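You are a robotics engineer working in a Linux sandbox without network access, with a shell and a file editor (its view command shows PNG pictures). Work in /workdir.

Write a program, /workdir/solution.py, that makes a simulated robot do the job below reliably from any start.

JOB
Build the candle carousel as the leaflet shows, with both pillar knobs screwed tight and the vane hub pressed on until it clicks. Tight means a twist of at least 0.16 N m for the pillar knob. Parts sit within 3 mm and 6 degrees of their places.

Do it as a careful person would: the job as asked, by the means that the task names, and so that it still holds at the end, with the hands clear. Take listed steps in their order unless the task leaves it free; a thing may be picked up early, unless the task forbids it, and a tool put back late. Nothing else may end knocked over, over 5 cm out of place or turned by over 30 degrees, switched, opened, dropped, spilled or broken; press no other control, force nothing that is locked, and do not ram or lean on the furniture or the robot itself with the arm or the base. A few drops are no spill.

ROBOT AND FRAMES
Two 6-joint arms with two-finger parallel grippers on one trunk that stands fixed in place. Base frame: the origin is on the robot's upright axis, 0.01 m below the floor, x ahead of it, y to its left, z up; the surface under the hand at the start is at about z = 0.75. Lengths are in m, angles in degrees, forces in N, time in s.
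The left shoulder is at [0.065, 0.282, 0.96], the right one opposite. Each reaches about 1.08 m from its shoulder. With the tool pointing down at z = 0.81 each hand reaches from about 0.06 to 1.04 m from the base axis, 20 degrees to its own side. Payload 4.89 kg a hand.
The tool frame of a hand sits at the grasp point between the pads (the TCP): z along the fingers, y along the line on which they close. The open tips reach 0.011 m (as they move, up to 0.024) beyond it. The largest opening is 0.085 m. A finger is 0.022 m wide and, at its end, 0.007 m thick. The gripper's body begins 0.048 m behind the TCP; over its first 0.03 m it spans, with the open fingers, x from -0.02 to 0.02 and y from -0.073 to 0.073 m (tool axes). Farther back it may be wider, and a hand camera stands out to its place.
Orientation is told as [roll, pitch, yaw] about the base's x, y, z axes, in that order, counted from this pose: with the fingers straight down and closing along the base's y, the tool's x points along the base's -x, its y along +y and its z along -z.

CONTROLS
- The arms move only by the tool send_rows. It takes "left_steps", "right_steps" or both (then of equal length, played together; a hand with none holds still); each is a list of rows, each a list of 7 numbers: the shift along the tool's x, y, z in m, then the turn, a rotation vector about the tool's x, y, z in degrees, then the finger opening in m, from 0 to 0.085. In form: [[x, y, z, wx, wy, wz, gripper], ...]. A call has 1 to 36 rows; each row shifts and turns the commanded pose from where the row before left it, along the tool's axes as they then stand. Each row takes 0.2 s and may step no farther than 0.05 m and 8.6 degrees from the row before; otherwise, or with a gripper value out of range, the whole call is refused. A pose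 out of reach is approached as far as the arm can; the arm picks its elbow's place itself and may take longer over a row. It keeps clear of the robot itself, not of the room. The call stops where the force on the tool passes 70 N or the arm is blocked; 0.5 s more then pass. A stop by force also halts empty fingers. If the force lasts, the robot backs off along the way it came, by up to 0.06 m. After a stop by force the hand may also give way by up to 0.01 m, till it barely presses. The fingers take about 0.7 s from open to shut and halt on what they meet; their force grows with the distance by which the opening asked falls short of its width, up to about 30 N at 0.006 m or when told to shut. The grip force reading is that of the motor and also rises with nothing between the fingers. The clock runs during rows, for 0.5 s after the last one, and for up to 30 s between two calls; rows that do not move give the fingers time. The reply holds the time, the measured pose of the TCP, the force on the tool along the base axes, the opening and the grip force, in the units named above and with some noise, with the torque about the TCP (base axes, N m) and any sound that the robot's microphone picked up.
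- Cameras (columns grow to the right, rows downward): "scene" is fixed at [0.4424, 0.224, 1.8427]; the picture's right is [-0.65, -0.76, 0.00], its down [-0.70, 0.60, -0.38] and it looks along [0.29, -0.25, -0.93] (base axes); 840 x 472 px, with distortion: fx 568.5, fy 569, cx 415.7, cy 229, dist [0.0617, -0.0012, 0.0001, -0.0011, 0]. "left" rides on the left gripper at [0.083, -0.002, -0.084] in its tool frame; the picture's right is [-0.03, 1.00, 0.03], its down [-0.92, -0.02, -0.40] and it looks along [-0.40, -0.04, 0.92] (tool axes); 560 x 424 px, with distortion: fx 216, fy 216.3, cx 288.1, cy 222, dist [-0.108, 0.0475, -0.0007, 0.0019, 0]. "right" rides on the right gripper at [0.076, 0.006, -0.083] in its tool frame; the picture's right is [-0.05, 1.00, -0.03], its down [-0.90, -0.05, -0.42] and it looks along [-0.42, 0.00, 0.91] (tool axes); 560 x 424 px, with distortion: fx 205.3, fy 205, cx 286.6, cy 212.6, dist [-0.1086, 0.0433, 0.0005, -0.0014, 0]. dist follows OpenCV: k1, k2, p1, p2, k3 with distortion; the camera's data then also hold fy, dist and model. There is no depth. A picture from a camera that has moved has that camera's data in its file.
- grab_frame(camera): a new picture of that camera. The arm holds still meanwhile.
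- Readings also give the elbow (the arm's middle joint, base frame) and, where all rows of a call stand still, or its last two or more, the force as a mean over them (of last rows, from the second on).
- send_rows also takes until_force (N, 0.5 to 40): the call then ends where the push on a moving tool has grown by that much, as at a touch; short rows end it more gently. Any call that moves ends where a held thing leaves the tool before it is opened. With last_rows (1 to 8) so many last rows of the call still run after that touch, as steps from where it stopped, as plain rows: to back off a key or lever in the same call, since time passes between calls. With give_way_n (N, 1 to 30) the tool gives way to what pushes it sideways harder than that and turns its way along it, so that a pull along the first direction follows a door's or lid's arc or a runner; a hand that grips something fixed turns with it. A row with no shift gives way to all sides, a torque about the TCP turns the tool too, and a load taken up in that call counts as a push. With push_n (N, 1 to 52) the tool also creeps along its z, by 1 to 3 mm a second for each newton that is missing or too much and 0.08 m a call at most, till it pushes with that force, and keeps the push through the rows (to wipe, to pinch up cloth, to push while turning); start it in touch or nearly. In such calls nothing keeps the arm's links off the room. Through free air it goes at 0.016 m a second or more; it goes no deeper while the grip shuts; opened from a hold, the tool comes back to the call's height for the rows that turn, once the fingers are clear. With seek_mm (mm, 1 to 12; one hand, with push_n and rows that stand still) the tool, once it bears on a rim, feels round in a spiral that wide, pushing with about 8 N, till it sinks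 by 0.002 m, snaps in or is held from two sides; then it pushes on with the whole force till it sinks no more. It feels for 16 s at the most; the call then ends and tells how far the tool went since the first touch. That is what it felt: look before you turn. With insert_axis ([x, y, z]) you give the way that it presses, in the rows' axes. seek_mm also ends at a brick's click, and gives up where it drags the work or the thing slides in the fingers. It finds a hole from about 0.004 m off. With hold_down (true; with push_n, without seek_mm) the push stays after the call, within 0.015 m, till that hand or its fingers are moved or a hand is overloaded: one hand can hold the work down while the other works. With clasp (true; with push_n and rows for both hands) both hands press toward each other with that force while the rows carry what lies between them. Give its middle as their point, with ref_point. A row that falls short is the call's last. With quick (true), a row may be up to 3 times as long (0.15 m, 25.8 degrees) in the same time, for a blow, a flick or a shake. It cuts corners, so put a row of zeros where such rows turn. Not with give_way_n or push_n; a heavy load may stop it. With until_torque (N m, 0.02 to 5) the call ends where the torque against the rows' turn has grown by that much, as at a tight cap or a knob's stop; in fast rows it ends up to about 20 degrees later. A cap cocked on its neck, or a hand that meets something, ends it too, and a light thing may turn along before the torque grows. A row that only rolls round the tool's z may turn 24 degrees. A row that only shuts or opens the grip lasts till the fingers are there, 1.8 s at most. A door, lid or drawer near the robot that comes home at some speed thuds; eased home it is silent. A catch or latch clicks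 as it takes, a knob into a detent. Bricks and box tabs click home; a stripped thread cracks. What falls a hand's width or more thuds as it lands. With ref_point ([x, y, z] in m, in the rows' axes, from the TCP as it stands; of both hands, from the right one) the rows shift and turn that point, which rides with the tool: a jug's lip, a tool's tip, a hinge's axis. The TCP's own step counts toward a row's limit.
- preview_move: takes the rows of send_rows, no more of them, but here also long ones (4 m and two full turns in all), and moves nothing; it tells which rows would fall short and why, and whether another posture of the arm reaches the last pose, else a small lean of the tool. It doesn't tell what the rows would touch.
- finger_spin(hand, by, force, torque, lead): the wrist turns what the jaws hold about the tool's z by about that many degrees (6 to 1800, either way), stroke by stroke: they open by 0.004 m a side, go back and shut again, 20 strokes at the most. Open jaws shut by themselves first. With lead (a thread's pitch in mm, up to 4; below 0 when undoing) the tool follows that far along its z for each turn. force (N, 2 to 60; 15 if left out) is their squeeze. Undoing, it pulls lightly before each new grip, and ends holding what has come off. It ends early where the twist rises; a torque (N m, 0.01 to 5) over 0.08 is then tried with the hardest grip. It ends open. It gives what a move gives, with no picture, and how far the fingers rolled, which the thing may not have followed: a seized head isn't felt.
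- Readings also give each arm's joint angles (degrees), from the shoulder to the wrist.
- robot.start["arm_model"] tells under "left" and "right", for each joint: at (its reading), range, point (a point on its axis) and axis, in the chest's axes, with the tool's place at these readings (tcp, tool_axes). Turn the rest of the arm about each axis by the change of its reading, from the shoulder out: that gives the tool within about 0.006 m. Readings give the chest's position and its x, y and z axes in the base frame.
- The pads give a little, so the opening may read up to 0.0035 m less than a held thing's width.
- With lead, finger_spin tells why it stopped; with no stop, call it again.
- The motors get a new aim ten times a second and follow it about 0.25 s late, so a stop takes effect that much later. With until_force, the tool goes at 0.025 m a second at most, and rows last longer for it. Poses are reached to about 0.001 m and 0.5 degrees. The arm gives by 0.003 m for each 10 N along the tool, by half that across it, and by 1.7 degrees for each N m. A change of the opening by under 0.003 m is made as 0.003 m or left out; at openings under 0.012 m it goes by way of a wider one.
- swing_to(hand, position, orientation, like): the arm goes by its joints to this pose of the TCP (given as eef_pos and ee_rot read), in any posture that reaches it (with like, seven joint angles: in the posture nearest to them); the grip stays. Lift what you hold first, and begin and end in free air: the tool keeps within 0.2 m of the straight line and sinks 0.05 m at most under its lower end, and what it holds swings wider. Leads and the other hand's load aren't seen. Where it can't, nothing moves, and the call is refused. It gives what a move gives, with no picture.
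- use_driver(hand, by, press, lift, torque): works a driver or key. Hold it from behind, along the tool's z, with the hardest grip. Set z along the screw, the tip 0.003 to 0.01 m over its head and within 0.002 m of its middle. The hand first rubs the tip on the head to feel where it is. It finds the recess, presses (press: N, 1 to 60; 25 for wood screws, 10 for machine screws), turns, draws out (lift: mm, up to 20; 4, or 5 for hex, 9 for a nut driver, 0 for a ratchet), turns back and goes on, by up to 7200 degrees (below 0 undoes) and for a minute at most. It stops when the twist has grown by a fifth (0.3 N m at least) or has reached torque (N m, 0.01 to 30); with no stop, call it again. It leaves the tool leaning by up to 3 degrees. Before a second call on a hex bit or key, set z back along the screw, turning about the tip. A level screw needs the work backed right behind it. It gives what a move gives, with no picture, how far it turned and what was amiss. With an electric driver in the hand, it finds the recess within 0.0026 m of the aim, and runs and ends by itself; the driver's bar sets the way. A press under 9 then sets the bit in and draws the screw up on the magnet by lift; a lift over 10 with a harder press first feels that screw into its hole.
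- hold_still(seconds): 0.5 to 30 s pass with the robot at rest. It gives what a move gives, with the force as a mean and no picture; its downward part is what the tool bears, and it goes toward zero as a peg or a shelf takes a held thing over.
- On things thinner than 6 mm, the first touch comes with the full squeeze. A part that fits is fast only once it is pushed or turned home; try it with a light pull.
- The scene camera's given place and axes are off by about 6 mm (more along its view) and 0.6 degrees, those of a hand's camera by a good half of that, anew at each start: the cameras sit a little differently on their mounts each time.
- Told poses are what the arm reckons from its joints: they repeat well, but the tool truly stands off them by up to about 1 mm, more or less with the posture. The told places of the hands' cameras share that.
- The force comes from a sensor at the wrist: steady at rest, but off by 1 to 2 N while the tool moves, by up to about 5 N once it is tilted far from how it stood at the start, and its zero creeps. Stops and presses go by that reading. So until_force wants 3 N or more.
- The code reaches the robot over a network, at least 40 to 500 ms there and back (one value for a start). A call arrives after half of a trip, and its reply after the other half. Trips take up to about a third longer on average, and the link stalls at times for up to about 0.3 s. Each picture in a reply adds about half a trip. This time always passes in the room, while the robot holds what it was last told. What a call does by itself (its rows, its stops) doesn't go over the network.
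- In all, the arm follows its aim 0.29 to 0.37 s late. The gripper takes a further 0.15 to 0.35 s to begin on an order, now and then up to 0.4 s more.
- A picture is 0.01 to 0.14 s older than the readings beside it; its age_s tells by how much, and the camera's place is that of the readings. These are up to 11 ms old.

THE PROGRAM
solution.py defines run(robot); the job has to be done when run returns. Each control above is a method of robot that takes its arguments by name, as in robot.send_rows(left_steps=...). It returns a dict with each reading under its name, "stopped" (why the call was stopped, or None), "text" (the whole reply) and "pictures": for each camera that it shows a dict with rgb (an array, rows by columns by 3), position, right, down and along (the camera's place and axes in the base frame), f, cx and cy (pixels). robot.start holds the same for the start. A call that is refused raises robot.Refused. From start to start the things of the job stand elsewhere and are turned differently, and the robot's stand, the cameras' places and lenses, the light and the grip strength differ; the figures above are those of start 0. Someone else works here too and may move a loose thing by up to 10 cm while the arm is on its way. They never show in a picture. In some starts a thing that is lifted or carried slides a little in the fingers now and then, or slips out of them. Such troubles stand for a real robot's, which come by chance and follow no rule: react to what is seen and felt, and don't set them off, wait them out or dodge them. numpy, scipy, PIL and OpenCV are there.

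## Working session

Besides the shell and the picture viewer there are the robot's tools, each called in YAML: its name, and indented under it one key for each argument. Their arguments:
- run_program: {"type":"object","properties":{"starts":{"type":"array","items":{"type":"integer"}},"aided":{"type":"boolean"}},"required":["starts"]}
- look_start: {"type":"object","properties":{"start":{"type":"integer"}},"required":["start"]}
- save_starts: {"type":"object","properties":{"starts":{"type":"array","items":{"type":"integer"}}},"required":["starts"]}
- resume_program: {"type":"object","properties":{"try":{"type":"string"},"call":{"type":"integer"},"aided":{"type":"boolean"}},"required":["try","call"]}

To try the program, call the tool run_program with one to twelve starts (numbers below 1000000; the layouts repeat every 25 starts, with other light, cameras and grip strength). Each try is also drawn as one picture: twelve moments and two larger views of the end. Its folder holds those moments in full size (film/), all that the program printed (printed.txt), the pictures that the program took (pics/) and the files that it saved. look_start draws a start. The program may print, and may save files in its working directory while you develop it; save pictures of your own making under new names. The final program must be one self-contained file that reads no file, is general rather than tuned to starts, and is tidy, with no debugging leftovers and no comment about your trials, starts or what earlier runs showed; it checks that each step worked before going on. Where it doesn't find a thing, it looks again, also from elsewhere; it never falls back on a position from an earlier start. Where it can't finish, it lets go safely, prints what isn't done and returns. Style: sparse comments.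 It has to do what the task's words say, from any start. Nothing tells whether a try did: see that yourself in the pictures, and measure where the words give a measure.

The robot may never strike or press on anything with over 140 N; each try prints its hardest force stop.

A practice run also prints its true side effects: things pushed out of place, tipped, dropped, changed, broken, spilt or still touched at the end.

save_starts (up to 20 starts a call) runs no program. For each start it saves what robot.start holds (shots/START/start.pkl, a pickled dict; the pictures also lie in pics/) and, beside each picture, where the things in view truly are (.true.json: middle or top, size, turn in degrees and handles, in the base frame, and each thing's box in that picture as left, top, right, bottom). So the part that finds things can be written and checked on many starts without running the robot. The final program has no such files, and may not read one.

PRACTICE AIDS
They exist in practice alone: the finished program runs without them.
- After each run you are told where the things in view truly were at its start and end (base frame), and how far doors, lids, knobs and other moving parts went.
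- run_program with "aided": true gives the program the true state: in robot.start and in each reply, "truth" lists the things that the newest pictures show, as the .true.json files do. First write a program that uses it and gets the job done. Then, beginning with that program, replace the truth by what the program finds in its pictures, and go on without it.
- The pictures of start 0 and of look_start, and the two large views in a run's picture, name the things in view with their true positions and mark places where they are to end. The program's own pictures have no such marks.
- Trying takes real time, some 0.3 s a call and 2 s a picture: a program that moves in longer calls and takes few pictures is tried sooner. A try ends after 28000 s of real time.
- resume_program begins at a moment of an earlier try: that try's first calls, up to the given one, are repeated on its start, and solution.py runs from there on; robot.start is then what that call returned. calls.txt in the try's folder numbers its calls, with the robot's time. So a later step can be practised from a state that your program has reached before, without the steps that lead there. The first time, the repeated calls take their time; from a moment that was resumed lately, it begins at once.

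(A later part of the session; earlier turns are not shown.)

View /workdir/tmp/a.png

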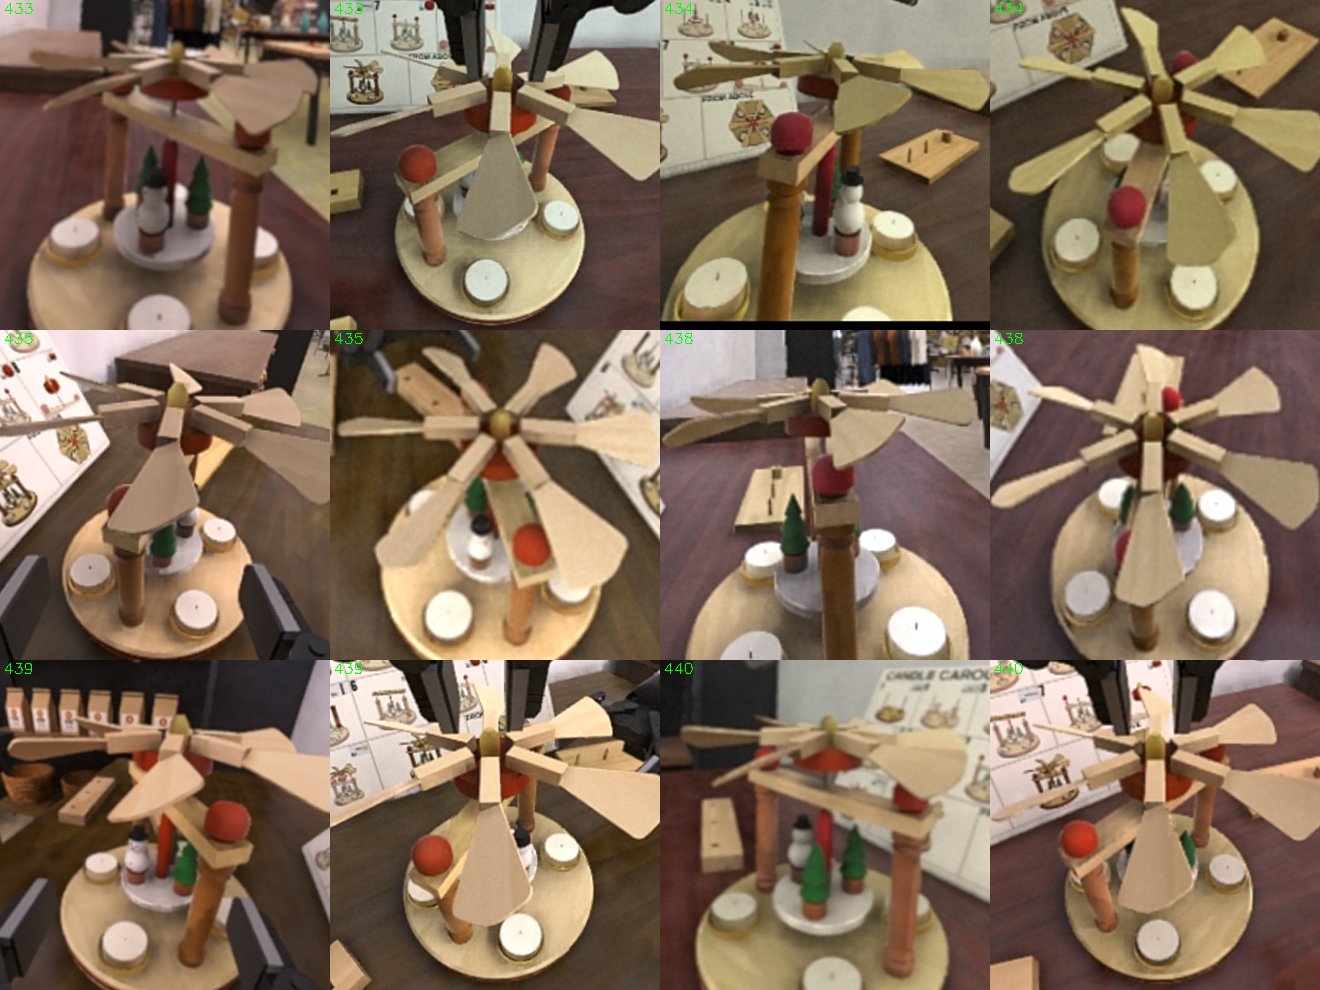

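View /workdir/runs/071_start432/film.png

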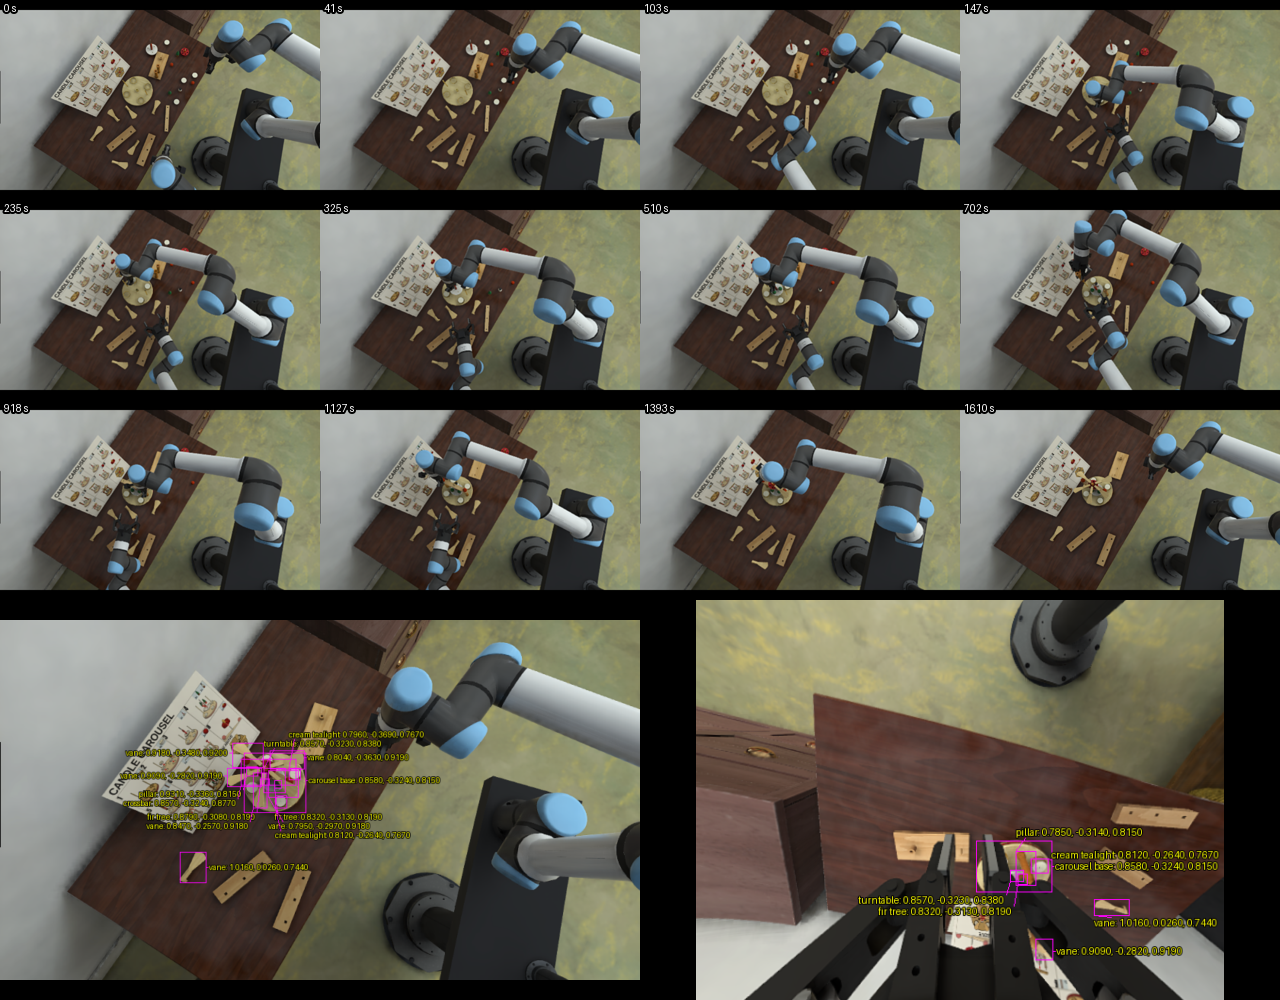

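```bash
cd /workdir && sed -n 1,253p src/09_build.py
```

```text
# ---------------------------------------------------------------- building

Seats = collections.namedtuple("Seats", "bearer poses entry")
SEATS = {
    "tealight": Seats("base", [frame(cup * MM) for cup in CUPS], 6.5 * MM),
    "turntable": Seats("base", [frame(Z * 22 * MM)], 18 * MM),
    "tree": Seats("turntable", [frame(peg * MM) for peg in PEGS], 10.5 * MM),
    "snowman": Seats("turntable", [frame(peg * MM) for peg in PEGS], 10.5 * MM),
    "pillar": Seats("base", [frame((rod + Z * 22) * MM) for rod in RODS], 134 * MM),
    "crossbar": Seats("base", [frame(Z * 134 * MM)], 46 * MM),
    "knob": Seats("base", [frame((rod + Z * 151.8) * MM) for rod in RODS], 4.5 * MM),
    "hub": Seats("base", [frame(Z * 166 * MM)], 14 * MM),
    "vane": Seats("hub", [frame(polar(20, a, 14.7) * MM, Z * a) for a in np.arange(6) * 60 * DEG], 11.5 * MM),
}
GUIDES = {"crossbar": ["turntable"], "knob": ["crossbar"], "hub": ["crossbar", "turntable"],
          "tree": ["turntable"], "snowman": ["turntable"], "vane": ["hub"]}
PLUGS, FASTENED = ("tealight", "turntable", "vane"), ("knob", "hub")
SLACK = {"tealight": 3.3 * MM, "knob": 2.0 * MM, "hub": 4.5 * MM}
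PLAY = {"base": freedom(3, 0, 0, 2), "turntable": freedom(0, 0, 2.5, 8), "crossbar": freedom(0.3, 0, 0, 0.2),
        "hub": freedom(0.7, 0.3, 0.5, 8)}
SLIDES = {"knob": (0.7, 0.4, 3, 0.3, 0.7, 0.3), "tealight": (0.5, 0.4, 3, 0.5, 2, 0.5),
          "vane": (2, 0.4, 3, 0.4, 5, 0.8)}
IN_FINGERS = {kind: np.repeat([MM, DEG], 3) * SLIDES.get(kind, (1, 0.4, 3, 0.5, 3, 0.5)) for kind in SEATS}
FAR_SLIDE = np.repeat([MM, DEG], 3) * (3, 0.4, 3, 3, 6, 0.5)
Rotor = collections.namedtuple("Rotor", "period step doubt grip_height grip_width")
ROTORS = {"turntable": Rotor(120, 3, 0.07, 138 * MM, 5.6 * MM), "hub": Rotor(60, 60, 0.2, 29.5 * MM, 14 * MM)}
SPINDLE_TIP = Z * 158 * MM
KNOB_TORQUE, KNOB_LEAD, KNOB_TRAVEL = 0.21, 1.25, 7.5 * MM


class Builder(Worker):
    """Follows the leaflet."""

    uninspected = "snowman", "vane"

    def mounted(self, kind):
        return [t for t in self.scene.all(kind) if isinstance(t.parent, Thing)]

    def to_do(self):
        return [kind for kind in LEAFLET if len(self.mounted(kind)) < KIT[kind] or kind in self.uninspected]

    def build(self):
        self.survey()
        tries = collections.Counter()
        while self.to_do():
            step = self.to_do()[0]
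            tries[step] += 1
            if tries[step] > 24 + 8 * KIT[step]:
                raise Unfinished(f"too many tries at the {step}")
            try:
                self.find_lost(self.free_seats)
                if len(self.mounted(step)) == KIT[step]:
                    self.inspect(self.guides(step))
                elif self.base_is_handy(spare=-6 * MM * bool(self.mounted("tealight"))) or self.mounted("turntable"):
                    self.advance(step)
                else:
                    self.shift_base()
            except Trouble as trouble:
                print(f"Trying again: {trouble}.")

    def withdraw(self):
        """Puts down whatever is in hand and takes both arms clear."""
        failures = Trouble, Unfinished, self.robot.Refused
        if arm := self.holder():
            with contextlib.suppress(*failures):
                self.stage(arm.held)
        if arm := self.holder():
            with contextlib.suppress(*failures):
                arm.shift(Z * (self.scene.height - arm.held.place[2]), 4 * MM, until_force=3)
                self.release(arm)
        for arm in self.arms * 2:
            with contextlib.suppress(*failures):
                self.travel(arm, arm.rest)

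    def inspect(self, guides):
        """Looks a full rotor over from two sides."""
        views = self.peer(guides[-1].middle, [], 2)
        self.locate(views, guides)
        for thing in self.riders(guides[-1]):
            self.check(thing, views)
        self.uninspected = self.uninspected[1:]

    def base_is_handy(self, pose=None, spare=0.0):
        """Whether the main arm reaches the knobs and the hub with its fingers straight down."""
        pose = self.the("base").pose if pose is None else pose
        places = apply(pose, np.array([RODS[0] + Z * 205, RODS[1] + Z * 205, Z * 250]) * MM)
        outward = unit((pose[:3, 3] - self.main.root) * (1, 1, 0))
        return all(self.main.joints(tool_pose(place + outward * (spare + 0.008), heading(outward))) is not None
                   for place in places)

    def shift_base(self):
        """One step toward a base within reach: clears a part out of its way, or else carries it."""
        if arm := self.holder():
            return self.stage(arm.held)
        base = self.the("base")
        space = self.space(base, *self.mounted("tealight"))
        for place, blockers in self.sites(base):
            goals = [pose for spin in sorted(spins(180, 15), key=lambda spin: -spin[0, 0])
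                     if self.base_is_handy(pose := shifted(base.pose @ spin, place - base.place), 0.012)]
            move = goals and space.move(self.arms, base, base.pose, base.sunk, goals[:1], base.sunk, True)
            if move and blockers:
                self.reserved = np.vstack([base.shape.cloud + spot for spot in np.linspace(base.place, place, 4)])
                return self.stage(blockers[0])
            if move:
                self.pick(move)
                return self.set_down(move.arm, move.goal)
        raise Unfinished("the base can't be brought within reach")

    def sites(self, base):
        """Places for the base, the best first, each with the parts that lie in the way to it."""
        floor = Floor(self.table, np.zeros((0, 3)))
        spots = floor.spots[floor.room(ring(0.085, 0)) > 0]
        reach = {arm: norm(spots - arm.root[:2], axis=1) for arm in self.arms}
        ways = spots - base.place[:2]
        costs = 10 * norm(ways, axis=1) + 99 * (reach[self.main] > 0.86) + (reach[self.other(self.main)] > 0.86)
        blocked = {}
        for thing in self.scene.things:
            if thing is not base:
                points = apply(thing.pose, thing.shape.cloud)[:, :2] - base.place[:2]
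                points = points[thin(points, 8 * MM)]
                shares = np.clip(ways @ points.T / ((ways * ways).sum(1)[:, None] + 1e-9), 0, 1)
                distance = norm(points - shares[..., None] * ways[:, None], axis=2).min(1)
                blocked[thing] = distance < min(0.115, norm(points, axis=1).min() - MM)
                small = thing.kind in SEATS and thing.kind not in TALL
                costs += blocked[thing] * (0.7 if small else 99)
                costs += 0.7 * (thing.kind in SEATS) * ramp(cdist(ways, points).min(1), 0.15, 0.115) * ~blocked[thing]
        for k in np.argsort(costs)[:(costs < 99).sum()]:
            yield np.array([*spots[k], self.scene.height]), [t for t in blocked if blocked[t][k]]

    def free_seats(self, kind):
        if kind not in SEATS:
            return []
        bearer = self.the(SEATS[kind].bearer)
        taken = [t.local[:3, 3] for t in self.scene.things if t.parent is bearer]
        return [bearer.pose @ seat for seat in SEATS[kind].poses
                if all(norm(seat[:3, 3] - place) > 10 * MM for place in taken)]

    def strays(self):
        """The loose parts that lie on the carousel."""
        return [t for t in self.scene.things if t.kind in SEATS and not t.parent
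                and norm((t.middle - self.the("base").place)[:2]) < 0.11]

    def seat_under(self, thing):
        poses = [seat @ spin for seat in self.free_seats(thing.kind) for spin in symmetries(thing.kind)
                 if norm((seat[:3, 3] - thing.place)[:2]) < 8 * MM]
        return min(poses, key=lambda pose: gap(pose, thing.pose)[1], default=None)

    def mounting(self, thing, start, limit=math.inf):
        seats, rise = self.free_seats(thing.kind), SEATS[thing.kind].entry + HOVER
        return self.space(thing).move(self.arms, thing, start, thing.sunk, seats, rise, True, limit)

    def advance(self, kind):
        """One step toward the next part of this kind: picks one up, or sets the one in hand in place."""
        if arm := self.holder():
            wanted = arm.held.kind == kind
            if wanted and arm.grasp.final and arm.misses < 2:
                if put := self.delivery(arm, self.free_seats(kind), SEATS[kind].entry + HOVER):
                    return self.mount(arm, put[1])
            return self.stage(arm.held, onward=wanted)
        for thing in self.strays():
            if (seat := self.seat_under(thing)) is not None:
                thing.sunk = max(thing.sunk, SEATS[thing.kind].entry + 12 * MM)
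                if thing.kind == kind and kind not in FASTENED and not thing.rejected:
                    return self.take_over(thing, seat, self.peer(thing.middle, [], 2))
        loose = self.strays()[:1] or [t for t in self.scene.all(kind) if not t.parent]
        if loose[0].kind != kind:
            return self.stage(loose[0])
        loose.sort(key=lambda t: self.space(t).covers(t) + norm(t.place - self.the("base").place))
        best = None
        for thing in [t for t in loose if t.fumbles < 2]:
            best = self.turning(thing, thing.pose, best[0] - 1 if best else math.inf) or best
            if best and best[0] < 4.5:
                break
        if best and best[1]:
            return self.turn_rotor(self.the(SEATS[kind].bearer), best[1])
        if best:
            return self.pick(best[2])
        return self.stage(next((t for t in loose if self.space(t).grip(self.arms, t)), loose[0]), onward=True)

    def delivery(self, arm, goals, rise):
        """(cost, goal) for the thing in hand. If it has slid, it may have to be let go a little above."""
        space, thing = self.space(arm.held), arm.held
        for short in (0, 2.5 * MM, 6 * MM, 15 * MM)[:4 if rise == HOVER else 2]:
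            poses = [shifted(goal, Z * short) for goal in goals]
            if put := space.easiest(arm, thing.kind, arm.grasp, inverse(thing.local), poses, rise - short):
                return put[0], shifted(put[1], -Z * short)
        return None

    def turning(self, thing, start, limit=math.inf):
        """(cost, angle, move): the best way to mount a thing, after turning the rotor by that angle."""
        bearer, best = self.the(SEATS[thing.kind].bearer), None
        before = bearer.local
        for angle in sorted(range(-180, 180, 20), key=abs) if bearer.kind in ROTORS else [0]:
            bearer.local = before @ frame(turn=Z * angle * DEG)
            effort = bool(angle) + abs(angle) / 600
            if move := self.mounting(thing, start, limit - effort):
                limit = move.cost + effort
                best = limit, angle * DEG, move
        bearer.local = before
        return best

    def stage(self, thing, onward=False, depth=0):
        """Picks a thing up, or lays it down, on its way to a better spot on the table."""
        arm, space, options = self.holder(), self.space(thing), []
        if thing.kind in TOPS:
            return self.set_down(arm, frame((*thing.place[:2], self.scene.height), Z * heading(thing.pose[:3, 0])))
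        if not arm and not space.grip(self.arms, thing):
            return self.make_room(thing, depth)
        for rank, spot in self.spots(thing, space):
            limit = min([70] + [cost for cost, _ in options]) - 6 * rank
            if arm:
                move = self.delivery(arm, [spot], HOVER)
            else:
                above = [shifted(spot, Z * 5 * MM)]
                move = space.move(self.arms, thing, thing.pose, thing.sunk, above, HOVER, False, limit)
            if move:
                then = onward and self.turning(thing, spot, min(20, limit - move[0]))
                options.append((move[0] + (then[0] if then else onward * random.uniform(20, 22)) + 6 * rank, move))
        if not options:
            raise Unfinished(f"there is no way to lay the {thing.kind} down")
        move = cheapest(options)[1]
        return self.set_down(arm, move[1]) if arm else self.pick(move)

    def make_room(self, thing, depth):
        blockers, move = self.blockers(thing)
        parts = [t for t in blockers if t.kind != "rack"]
        if parts and depth < 2:
            balls = move.arm.body(thing.pose @ move.take)
            self.reserved = np.vstack([ring(ball[3] * share, 0, ball[:3]) for ball in balls[20:] for share in (0.5, 1)])
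            return self.stage(parts[0], depth=depth + 1)
        if not any(self.shift_rack(rack, thing, set(blockers) - {rack}) for rack in blockers if rack not in parts):
            raise Unfinished(f"there is no room to grip the {thing.kind}")
        return None

    def turn_rotor(self, rotor, angle):
        before, (*_, height, width) = rotor.local, ROTORS[rotor.kind]
        place = apply(rotor.pose, Z * (height + tip_reach(width)))
        arm = self.main
        pose = tool_pose(place, heading(place - arm.root) - angle / 2)
        then = [turned(pose, Z * angle * k / 4, place) for k in range(5)]
        self.travel(arm, shifted(pose, Z * 0.03), then, width + 0.024)
        self.locate([self.look(arm)], [self.the("base"), rotor])
        place = apply(rotor.pose, Z * (height + tip_reach(width)))
        arm.move(shifted(pose, place - pose[:3, 3]), until_force=6)
        arm.set_grip(0)
        arm.move(turned(arm.aim, Z * angle, place))
        rotor.local = before @ frame(turn=Z * angle)
        arm.set_grip(width + 0.024)
        arm.shift(Z * 0.03)
        self.locate([self.look(arm)], [self.the("base"), rotor])
```

```bash
cd /workdir && sed -n 1,194p src/07_plan.py; sed -n 266,295p src/07_plan.py; sed -n 1,38p src/08_work.py; sed -n 258,340p src/08_work.py; cat dev/lib.py
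```

```text
# ---------------------------------------------------------------- planning

class Grasp:
    """A tool pose in a thing's axes. The pads meet `depth` behind their tips and reach down to `floor`.

    They may come `askew` to a square bar, which then turns square or is held by its corners. A tilted pad bears
    toward its lower corner, which is the other one if the thing is `lying`.
    """

    def __init__(self, width, depth, tilt, floor=0.0, at=(0, 0, 0), turn=np.eye(4), play=14, askew=0,
                 lying=False, cost=0.0, final=True):
        corner = np.clip(11 - depth, 0, 4) * np.sign(tilt * (abs(tilt) - 90) if lying else tilt)
        below = depth * math.cos(tilt * DEG) + (11 - abs(corner)) * math.sin(abs(tilt) * DEG)
        at = np.array([*at[:2], max(at[2], floor + below) if floor else at[2]])
        self.pad = np.array([corner * MM, 0, tip_reach(width * MM) - depth * MM])
        self.hold = frame(at * MM) @ turn @ tool_pose((0, 0, 0), 0, tilt * DEG) @ frame(-self.pad)
        self.take = turned(self.hold, X * askew * DEG, at * MM)
        self.width, self.wide = width * MM, (width + play + abs(askew) / 7) * MM
        self.final = final and not lying and abs(askew) < 25
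        self.excess = (2 if self.final and not askew else 6) * MM
        self.cost = cost + (2 if lying else (tilt / 45) ** 2) + 0.15 * max(0, 14 - play) + (askew / 30) ** 2


WAISTS = {"tree": [(24.8, 17.5)], "snowman": [(24.2, 25)], "pillar": [(21, 56), (21, 76), (23.6, 4), (23.6, 108)]}


def all_grasps(kind):
    for (width, height), play, way in itertools.product(WAISTS.get(kind, []), (14, 8), (1, -1)):
        for tilt in (90, 75, 62, 55, 48, 40, 33, 105, 120, 135):
            lever = abs(height - SHAPES[kind].middle[2] / MM)
            yield Grasp(width, 7, tilt * way, at=Z * height, play=play, lying=True, cost=(lever / 35) ** 2)
    for tilt, play in itertools.product((0, 12, 25, 35, 45, 55, 65, 78), (14, 8)):
        for tilt in {tilt, -tilt}:
            grasp = functools.partial(Grasp, tilt=tilt, play=play)
            if kind == "tealight":
                yield grasp(38, 7, floor=8.3, final=abs(tilt) < 30)
                yield grasp(38, 8, floor=3, final=False)
            elif kind == "turntable":
                yield grasp(14, 10, at=Z * 98)
                yield grasp(14, 14, at=Z * 85)
                yield grasp(14, 9, at=Z * 70, cost=0.5)
                yield grasp(5.6, 7, at=Z * 135, cost=1.5, play=play + 8)
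            elif kind == "tree":
                yield grasp(24.8, 11, floor=3, at=Z * 18, final=abs(tilt) > 20)
                yield grasp(21, 6, at=Z * 31, cost=2, play=play + 4, final=False)
            elif kind == "snowman":
                yield grasp(24.2, 12, at=Z * 24, final=abs(tilt) > 20)
            elif kind == "pillar":
                yield grasp(21, 16, at=Z * 80)
                yield grasp(21, 14, at=Z * 56)
                yield grasp(21, 9, at=Z * 70, cost=0.5)
            elif kind == "crossbar":
                for x in (0, -40, 40, -70, 70):
                    yield grasp(24.4, 7, floor=2.6, at=X * x, cost=abs(x) / 30, final=abs(tilt) < 20 and not x)
                for roll in (-110, -90, -70, 70, 90, 110):
                    yield grasp(14, 3, at=Z * 6, turn=frame(turn=X * roll * DEG), play=play + 6, final=False)
            elif kind == "knob":
                yield grasp(25.4, 9, floor=2.6, final=tilt == 0)
                yield grasp(25.4, 4, at=Z * 11, cost=2, final=False)
            elif kind == "hub":
                yield grasp(14, 9, floor=16.4, final=tilt == 0)
            elif kind == "base" and abs(tilt) < 50 and play > 10:
                yield from (grasp(18, 8, floor=24.3, turn=turn) for turn in spins(180, 15))
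            elif kind == "rack" and abs(tilt) < 50:
                yield from (grasp(48, 8, floor=10, at=Y * y, turn=frame(turn=Z * 90 * DEG), cost=abs(y) / 100)
                            for y in range(-88, 89, 22))
            elif kind == "vane" and abs(tilt) < 60:
                grasp = functools.partial(grasp, play=play / 2 + 4)
                for flip in spins(360, 180):
                    for floor, cost in ((2, 0), (3, 0.2), (4, 1)):
                        yield grasp(11.8, 6, floor=floor, at=X * 14, turn=flip, cost=cost, final=abs(tilt) < 40)
                    angles = itertools.product(range(0, 360, 90), np.arange(-37.5, 38, 7.5))
                    for roll, askew in angles if play < 10 and abs(tilt) < 40 else []:
                        for depth in (3.5, 1)[:1 + (abs(askew) < 20)]:
                            yield grasp(11.8, depth, at=(18, 0, 5.9), turn=frame(turn=X * roll * DEG) @ flip,
                                        askew=askew, cost=4.5 - depth, final=depth > 1 and not roll)
                    for roll in (180, 165) * (not tilt):
                        turn = frame(turn=X * roll * DEG) @ frame(Y * 8 * MM, Z * 90 * DEG) @ flip
                        yield grasp(7.8, 3, at=-Z * 6.5, turn=turn, cost=1, final=False)


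@functools.cache
def grasps(kind, arm):
    """The grasps in which only the pads come near the thing, the best first."""
    found = []
    for grasp in all_grasps(kind):
        stations = [(grasp.hold, grasp.width)] + [(backed(grasp.take, by), grasp.wide) for by in (0, 0.03, 0.06)]
        gaps = [arm.hand(grip).gaps(apply(inverse(pose), SHAPES[kind].cloud))[2:].min() for pose, grip in stations]
        if min(gaps) > (4 if kind == "base" else 1) * MM:
            found.append(grasp)
    return sorted(found, key=lambda grasp: grasp.cost)


@functools.cache
def symmetries(kind):
    return [np.eye(4)] if kind == "vane" else spins(360, 180 if kind in ("crossbar", "base", "rack") else 15)


def backed(pose, by=0.06):
    return pose @ frame(-Z * by)


def cheapest(options):
    return min((option for option in options if option and option[0] < math.inf),
               key=lambda option: option[0], default=None)


Move = collections.namedtuple("Move", "cost arm thing grasp take hold goal")
NEEDED = np.array([0.4, 0.4] + [1, 3, 3, 3] * 2 + [3, 5, 5, 8, 8]) * MM
TRANSIT = 16 * MM


class Space:
    """The table and the things on it as obstacles."""

    def __init__(self, scene, without=(), shunned=()):
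        self.height, self.shunned = scene.height, shunned
        self.points = np.vstack([[[0, 0, -9]]] + [apply(t.pose, t.shape.cloud)
                                                  for t in scene.things if t not in without and not t.lost])
        self.tree = cKDTree(self.points)

    def gaps(self, arm, pose, opening):
        """The room round each box of the hand and, last, round the links."""
        hand = arm.hand(opening)
        near = self.points[self.tree.query_ball_point(apply(pose, (0.015, 0, -0.06)), 0.125, return_sorted=False)]
        lowest = apply(pose, hand.corners)[..., 2].min(1)
        boxes = np.minimum(hand.gaps(apply(inverse(pose), near)), lowest - self.height)
        balls = arm.forward(arm.joints(pose, strict=False))[1][9:]
        links = np.minimum(self.tree.query(balls[:, :3], distance_upper_bound=0.1)[0], balls[:, 2] - self.height)
        return np.append(boxes, (links - balls[:, 3]).min())

    def room(self, arm, pose, grip=None):
        """The room round the arm with what it holds, at this opening or the present one."""
        room = self.gaps(arm, pose, grip or arm.opening).min()
        if arm.held:
            load = apply(pose @ arm.held.local, arm.held.shape.cloud[::2])
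            room = min(room, load[:, 2].min() - self.height, self.tree.query(load, distance_upper_bound=0.03)[0].min())
        return room

    def cost(self, arm, pose, grasp, rise, limit):
        """How awkward it is to open or shut here, with the thing coming or going from `rise` above."""
        angles = []
        for end in (pose, shifted(pose, Z * rise), backed(pose)):
            angles.append(arm.joints(end))
            if angles[-1] is None or abs(angles[-1][5]) > 160 * DEG:
                return math.inf
        angles = np.array(angles) / DEG
        cost = strain = (ramp(angles[:, 2].min(), 32, 14) + ramp(abs(angles[0, 4] - 90), 35, 70)
                         + abs(angles[0, 5]) / 600 + 2 * ramp(pose[1, 3] * arm.mirror[1], 0.2, 0.4)
                         + sum(np.less(gap(pose, other), (0.012, 12 * DEG)).all() for other in self.shunned))
        stations = [(backed(pose, by), grasp.wide) for by in (0, 0.02, 0.04, 0.06)]
        stations += [(shifted(pose, Z * by), grasp.width) for by in np.linspace(0, rise, 2 + int(rise / 0.03))]
        gaps = math.inf
        for station in stations:
            if cost >= limit or (gaps := np.minimum(gaps, self.gaps(arm, *station) - NEEDED)).min() < 0:
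                return math.inf
            cost = strain + 0.6 * (ramp(gaps, 0.01, 0) ** 2).sum()
        return cost

    def easiest(self, arm, kind, grasp, hold, poses, rise, limit=math.inf):
        """(cost, pose) among these poses of a thing and their like, for the tool pose `hold` in its axes."""
        best = None
        for pose, spin in itertools.product(poses, symmetries(kind)):
            if (cost := self.cost(arm, pose @ spin @ hold, grasp, rise, limit)) < limit:
                best, limit = (cost, pose @ spin), cost
        return best

    def move(self, arms, thing, start, lift, goals, rise, final, limit=math.inf):
        """The best way to take a thing at `start` and bring it to one of the goals, or None."""
        best, level = None, start
        if len(symmetries(thing.kind)) > 2 and lean(start) > 20 * DEG:
            level = start @ frame(turn=Z * heading(start[2, :3]))
        options = [(grasp, arm) for arm in arms for grasp in grasps(thing.kind, arm) if grasp.final or not final]
        for grasp, arm in sorted(options, key=lambda option: option[0].cost):
            left = limit - grasp.cost
            take = left > 0 and self.easiest(arm, thing.kind, grasp, grasp.take, [level], lift, left)
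            put = take and (self.easiest(arm, thing.kind, grasp, grasp.hold, goals, rise, left - take[0])
                            if goals else (0, take[1]))
            if put:
                spin, limit = inverse(start) @ take[1], grasp.cost + take[0] + put[0]
                best = Move(limit, arm, thing, grasp, spin @ grasp.take, spin @ grasp.hold, put[1] @ inverse(spin))
        return best

    def grip(self, arms, thing):
        """The best way to take a thing and put it back, or None."""
        return self.move(arms, thing, thing.pose, thing.sunk, None, 0, False)

    def covers(self, thing):
        points = apply(inverse(thing.pose), self.points[self.tree.query_ball_point(thing.middle, 0.1)])
        points = points[~thing.shape.contains(points, 2 * MM)]
        return any(thing.shape.contains(points - thing.pose[2, :3] * by * MM, 2 * MM).any() for by in range(4, 40, 4))

class Floor:
    """The table from above: the room round each spot of the part that is known to be table."""

    CELL = 5 * MM

    def __init__(self, outline, obstacles):
        self.low = outline.min(0) - 0.15
        size = tuple(self.cells(outline.max(0) + 0.15))
        table = cv2.fillConvexPoly(np.zeros(size, np.uint8), cv2.convexHull(self.cells(outline)[:, ::-1].copy()), 1)
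        self.spots = np.argwhere(table[::2, ::2]) * 2 * self.CELL + self.low
        cells = self.cells(obstacles[:, :2])
        free = np.ones(size, np.uint8)
        free[tuple(cells[((cells >= 0) & (cells < size)).all(1)].T)] = 0
        self.map = cv2.distanceTransform(free, cv2.DIST_L2, 5) * self.CELL * table

    def cells(self, places):
        return ((places - self.low) / self.CELL).round().astype(np.int32)

    def room(self, footprint):
        """For each spot, the room round these points when they are laid on it."""
        footprint = footprint[thin(footprint[:, :2], 8 * MM), :2]
        return self.map[tuple(self.cells(self.spots[:, None] + footprint).T)].min(0)


# ---------------------------------------------------------------- handling

SURVEY = [(0.70, -0.50, 0, 0), (0.88, -0.52, 0, 20), (0.84, -0.42, 90, 25), (0.88, -0.25, 10, 20),
          (0.82, -0.28, -90, 10), (0.85, -0.05, 30, 20), (0.70, -0.08, 0, -5), (0.68, -0.25, 165, 0)]
LEAFLET = ["tealight", "turntable", "tree", "snowman", "pillar", "crossbar", "knob", "hub", "vane"]
HOVER = 18 * MM
RACK_LEEWAY = 40 * MM
# A tealight's foil cup gives way under the full squeeze.
NARROWEST = {"tealight": 34 * MM}


class Worker:
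    """Moves the arms about the table and keeps track of the things on it."""

    def __init__(self, robot):
        self.robot, self.scene = robot, Scene()
        self.arms = [Arm(robot, side) for side in ("right", "left")]
        self.main, self.table = self.arms[0], None
        self.start_afresh()

    def start_afresh(self):
        self.shunned, self.tried_sights, self.reserved = [], [], np.zeros((0, 3))
        for thing in self.scene.things:
            thing.alarms = 0

    def other(self, arm):
        return self.arms[arm is self.arms[0]]

    def the(self, kind):
        return self.scene.all(kind)[0]

    def space(self, *without):
        return Space(self.scene, without, self.shunned)

    def holder(self):
        return next((arm for arm in self.arms if arm.held), None)
    def set_down(self, arm, goal):
        thing = arm.held
        pose = goal @ inverse(thing.local)
        if thing.kind in TOPS:
            end = shifted(pose, Z * thing.sunk)
            turns = arm.glide(arm.aim, end, 0.008, 3 * DEG)
            places = np.linspace(arm.aim[:3, 3], end[:3, 3], len(turns) + 1)[1:]
            if not arm.follow([shifted(turn, place - turn[:3, 3]) for turn, place in zip(turns, places)]):
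                raise Trouble(f"the {thing.kind} met something")
        else:
            self.travel(arm, shifted(pose, Z * HOVER), [pose])
        arm.move(shifted(pose, -Z * 1.5 * MM), 2 * MM, until_force=3.5 + 3 * (thing.kind == "base"))
        self.release(arm)
        thing.pose, thing.sunk = goal, min(thing.sunk, HOVER)
        thing.lost = not self.confirm(thing, [self.look(arm)]) or thing.kind == "crossbar" and lean(goal) > DEG

    def spots(self, thing, space):
        """(rank, pose) in which the thing could wait on the table, in easy reach of both arms."""
        floor = Floor(self.table, np.vstack([space.points, self.reserved]))
        rests = LYING.get(thing.kind, [np.eye(4)])
        if thing.kind == "crossbar" and lean(thing.pose) > 30 * DEG:
            rests = [resting("crossbar", math.copysign(40, thing.pose[2, 1]))]
        reach = np.array([norm(floor.spots - arm.root[:2], axis=1) for arm in self.arms])
        wanted = [self.main, self.holder() or min(self.arms, key=lambda arm: norm(thing.place - arm.root))]
        costs = sum(ramp(reach[self.arms.index(arm)], 0.74, 1.14) * 8 for arm in wanted)
        costs += norm(floor.spots - thing.place[:2], axis=1)
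        for rank, rest in enumerate(rests):
            long, used = thing.kind == "crossbar" or lean(rest) > DEG, np.zeros(len(costs))
            for spin in spins(360, 30) if long else [np.eye(4)] * 4:
                pose = spin @ shifted(rest, apply(rest, thing.shape.middle) * (-1, -1, 0))
                room = floor.room(apply(pose, thing.shape.cloud))
                best = (costs + used + 2 * ramp(room, 0.06, 0.01) + 9 * (room < 0.012)).argmin()
                if room[best] >= 0.012:
                    yield rank, shifted(pose, (*floor.spots[best], self.scene.height))
                used += (0.15 if long else 2) * (norm(floor.spots - floor.spots[best], axis=1) < 0.05)

    def blockers(self, thing):
        """The fewest loose things that must give way before this one can be gripped, and that grip."""
        loose = [t for t in self.scene.things if t.kind in (*LEAFLET, "rack") and not t.parent and t is not thing]
        move = self.space(thing, *loose).grip(self.arms, thing)
        if not move:
            raise Unfinished(f"there is no way to grip the {thing.kind}")
        for other in sorted(loose, key=lambda t: -t.shape.radius):
            rest = [t for t in loose if t is not other]
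            space = self.space(thing, *rest)
            if space.cost(move.arm, thing.pose @ move.take, move.grasp, thing.sunk, math.inf) < math.inf:
                loose = rest
            elif instead := space.grip(self.arms, thing):
                loose, move = rest, instead
        return loose, move

    def shift_rack(self, rack, thing, ignored):
        """Moves a rack aside, by as little as lets the fingers at a thing beside it."""
        space, before, options = self.space(rack), rack.pose, []
        riders = [t for t in self.scene.things if t.kind in LEAFLET and t.place[2] > rack.place[2] + 18 * MM
                  and rack.shape.contains(apply(inverse(before), [t.place - Z * 12 * MM]))[0]]
        around = apply(inverse(before), self.space(rack, *riders).points)
        crowding = rack.shape.contains(around, 3 * MM).sum()
        for radius, angle in itertools.product((20 * MM, 32 * MM), np.arange(0, 360, 30) * DEG):
            way = polar(radius, angle)
            bumps = max(rack.shape.contains(around - way * share, 3 * MM).sum() for share in (0.5, 1))
            rack.pose = before @ frame(way)
            if norm(rack.strayed + way) < RACK_LEEWAY and bumps <= crowding:
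                move = self.space(thing, *ignored).grip(self.arms, thing)
                options.append(move and (move.cost + 30 * radius + bumps / 10, way))
        rack.pose = before
        best, move = cheapest(options), space.grip(self.arms, rack)
        if not (best and move):
            return False
        self.pick(move)
        rack.strayed = rack.strayed + best[1]
        for rider in riders:
            rider.pose = shifted(rider.pose, before[:3, :3] @ best[1])
        self.set_down(move.arm, before @ frame(best[1]))
        thing.lost = True
        return True
import os; os.environ['OPENBLAS_NUM_THREADS']='1'
import glob,pickle,sys,time,json; sys.path.insert(0,'/workdir/dev')
for f in sorted(glob.glob('/workdir/src/*.py')): exec(compile(open(f).read(),f,'exec'))
np.set_printoptions(precision=4,suppress=True,linewidth=200)
hand_shape=lambda g,l:Hand(g,l).shape
class Mnt:
    def __init__(s,fix=None): s.fix=np.eye(4) if fix is None else fix
def pview(f,mounts):
    c=pickle.load(open(f,'rb')); T=frame(c['tool'][0]); T[:3,:3]=c['tool'][1]
    v=View(c,mounts[c['hand']]); v.blockers=[(hand_shape(c['g'],inverse(T)@v.told),T)]; v.name=f.split('/')[-1]; v.hand=c['hand']; v.tool=T; return v
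def asdict(v):
    P=v.pose; return dict(rgb=v.rgb,position=P[:3,3],right=P[:3,0],down=P[:3,1],along=P[:3,2],f=v.focal[0],fy=v.focal[1],cx=v.centre[0],cy=v.centre[1],dist=v.dist)
def overlay(v,things,others=(),size=420,pad=12,found=False,box=None):
    uv=np.vstack([v.project(apply(t.pose,t.shape.points)) for t in things]); lo,hi=np.maximum(uv.min(0)-pad,0),np.minimum(uv.max(0)+pad,v.size)
    if box is not None: lo,hi=np.array(box[:2]),np.array(box[2:])
    k=size/max((hi-lo).max(),10); c=(lo+hi)/2; M=np.array([[k,0,size/2-k*c[0]],[0,k,size/2-k*c[1]]])
    im=cv2.warpAffine(v.rgb,M,(size,size),flags=cv2.INTER_CUBIC)[:,:,::-1].copy()
    for t in things:
        o=Outline(t,v,others)
        if len(o.points)<4: continue
        for p in o.pixels()@M[:,:2].T+M[:,2]: cv2.circle(im,(int(p[0]*16),int(p[1]*16)),10,(255,255,0),-1,cv2.LINE_AA,4)
    cv2.putText(im,getattr(v,'name',''),(2,12),0,.4,(0,255,0)); return im
def grid(ims,cols,out='/workdir/tmp/a.png'):
    ims=list(ims)
    while len(ims)%cols: ims.append(ims[0]*0)
    cv2.imwrite(out,np.vstack([np.hstack(ims[i:i+cols]) for i in range(0,len(ims),cols)]))
from ortho import truth
import re
NAMES={'carousel base':'base','fir tree':'tree','cream tealight':'tealight'}
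def survey(n):
    M={h:Mnt() for h in('right','left')}; V=[]
    for i,c in enumerate(pickle.load(open(f'/workdir/data/s{n}.pkl','rb'))):
        v=View(c,M[c['hand']]); v.blockers=[(hand_shape(c['g'],inverse(c['tool'])@v.told),c['tool'])]; v.name=f'{n}:{i}'; v.tool=c['tool']; V.append(v)
    return M,V
SV=sorted(int(re.findall(r'\d+',f)[-1]) for f in glob.glob('/workdir/data/s*.pkl'))
def eul(p): return Rotation.from_matrix(p[:3,:3]).as_euler('xyz',degrees=True).round(1)
def world(n):
    M,V=survey(n); w=pickle.load(open(f'/workdir/data/w{n}.pkl','rb')); S=Scene(); S.height=w['z']; S.things=[Thing(k,p) for k,p in w['things']]
    for h in M: M[h].fix=w['fix'][h]; balance(M[h],[v for v in V if v.mount is M[h]],S.height)
    return M,V,S
_s=open('/workdir/dev/instr.py').read(); exec(_s[_s.index('TN = '):_s.index('def overlay')]); exec(_s[_s.index('def dump'):_s.index('def wrap_')])
exec(_s[_s.index('def overlay'):_s.index('def dump')].replace('def overlay','def ovl'))
def saved(run,*ns,cls=None):
    raw=[pickle.load(open(f'/workdir/runs/{run}/v/{n}.pkl','rb')) for n in ns]; B=load(raw[-1][2],None,cls); V=[]
    for pic,side,_ in raw:
        pic['rgb']=cv2.imdecode(pic['rgb'],1); a=B.arms[side=='left']; a.picture=lambda:pic; v=B.look(a); v.raw=pic; V.append(v); del a.picture
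    return B,V
def ck(run,n,cls=None): return load(pickle.load(open(f'/workdir/runs/{run}/ck/{n}.pkl','rb')),None,cls)
def show(a,p): return f'{(p[:3,3]*1e3).round()} {eul(p@DOWN).round()} q{(a.joints(p,False)/DEG).round()}'
def from_pics(run,upto=999):
    """Survey views of a clean run; tool poses are the survey's goals."""
    fs=sorted(f for f in glob.glob(f'/workdir/runs/{run}/pics/*.json') if 2<int(f.split('/')[-1].split('_')[0])<=upto)
    B=ck('049_start146',sorted(int(f[:-4]) for f in os.listdir('/workdir/runs/049_start146/ck') if f[0].isdigit())[0]); V=[]; seen=set()
    B.scene=Scene()
    for a in B.arms: a.fix=np.eye(4); a.pose=a.aim=a.rest; a.opening=WIDE
    for f in fs:
        pic=json.load(open(f)); pic['rgb']=cv2.imread(f[:-4]+'png')[:,:,::-1].copy(); a=B.arms['left' in f]
        told=View(pic,a).told
        if a not in seen:
            seen.add(a); x,y,yaw,tilt=SURVEY[0]; a.bracket=inverse(tool_pose(np.array([x,y,1.0])*a.mirror))@told; a.hands={}
        a.pose=told@inverse(a.bracket); B.other(a).pose=B.other(a).rest
        a.picture=lambda:pic; v=B.look(a); v.name=f.split('/')[-1][:-5]; v.raw=dict(pic,n=v.name); V.append(v); del a.picture
    return B,V
def clean(run):
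    f=f'/workdir/tmp/b{run}.pkl'
    if not os.path.exists(f):
        B,V=from_pics(run,60); B.scene.survey(V[:16]); B.scene.calibrate(V[:16],(3,2,2),1e-6); pickle.dump(dump(B),open(f,'wb'))
    B=load(pickle.load(open(f,'rb')),None); B.run=run; return B
def shots(B,*ns):
    P=[]
    for n in ns:
        f=glob.glob(f'/workdir/runs/{B.run}/pics/{n:03d}_*.json')[0]; arm=B.arms['left' in f]
        pic=json.load(open(f)); pic['rgb']=cv2.imread(f[:-4]+'png')[:,:,::-1].copy(); arm.aim=arm.pose=View(pic,arm).told@inverse(arm.bracket); P.append((arm,dict(pic,n=n)))
    V=[]
    for arm,pic in P: arm.picture=lambda:pic; v=B.look(arm); v.raw=pic; V.append(v); del arm.picture
    return V
```

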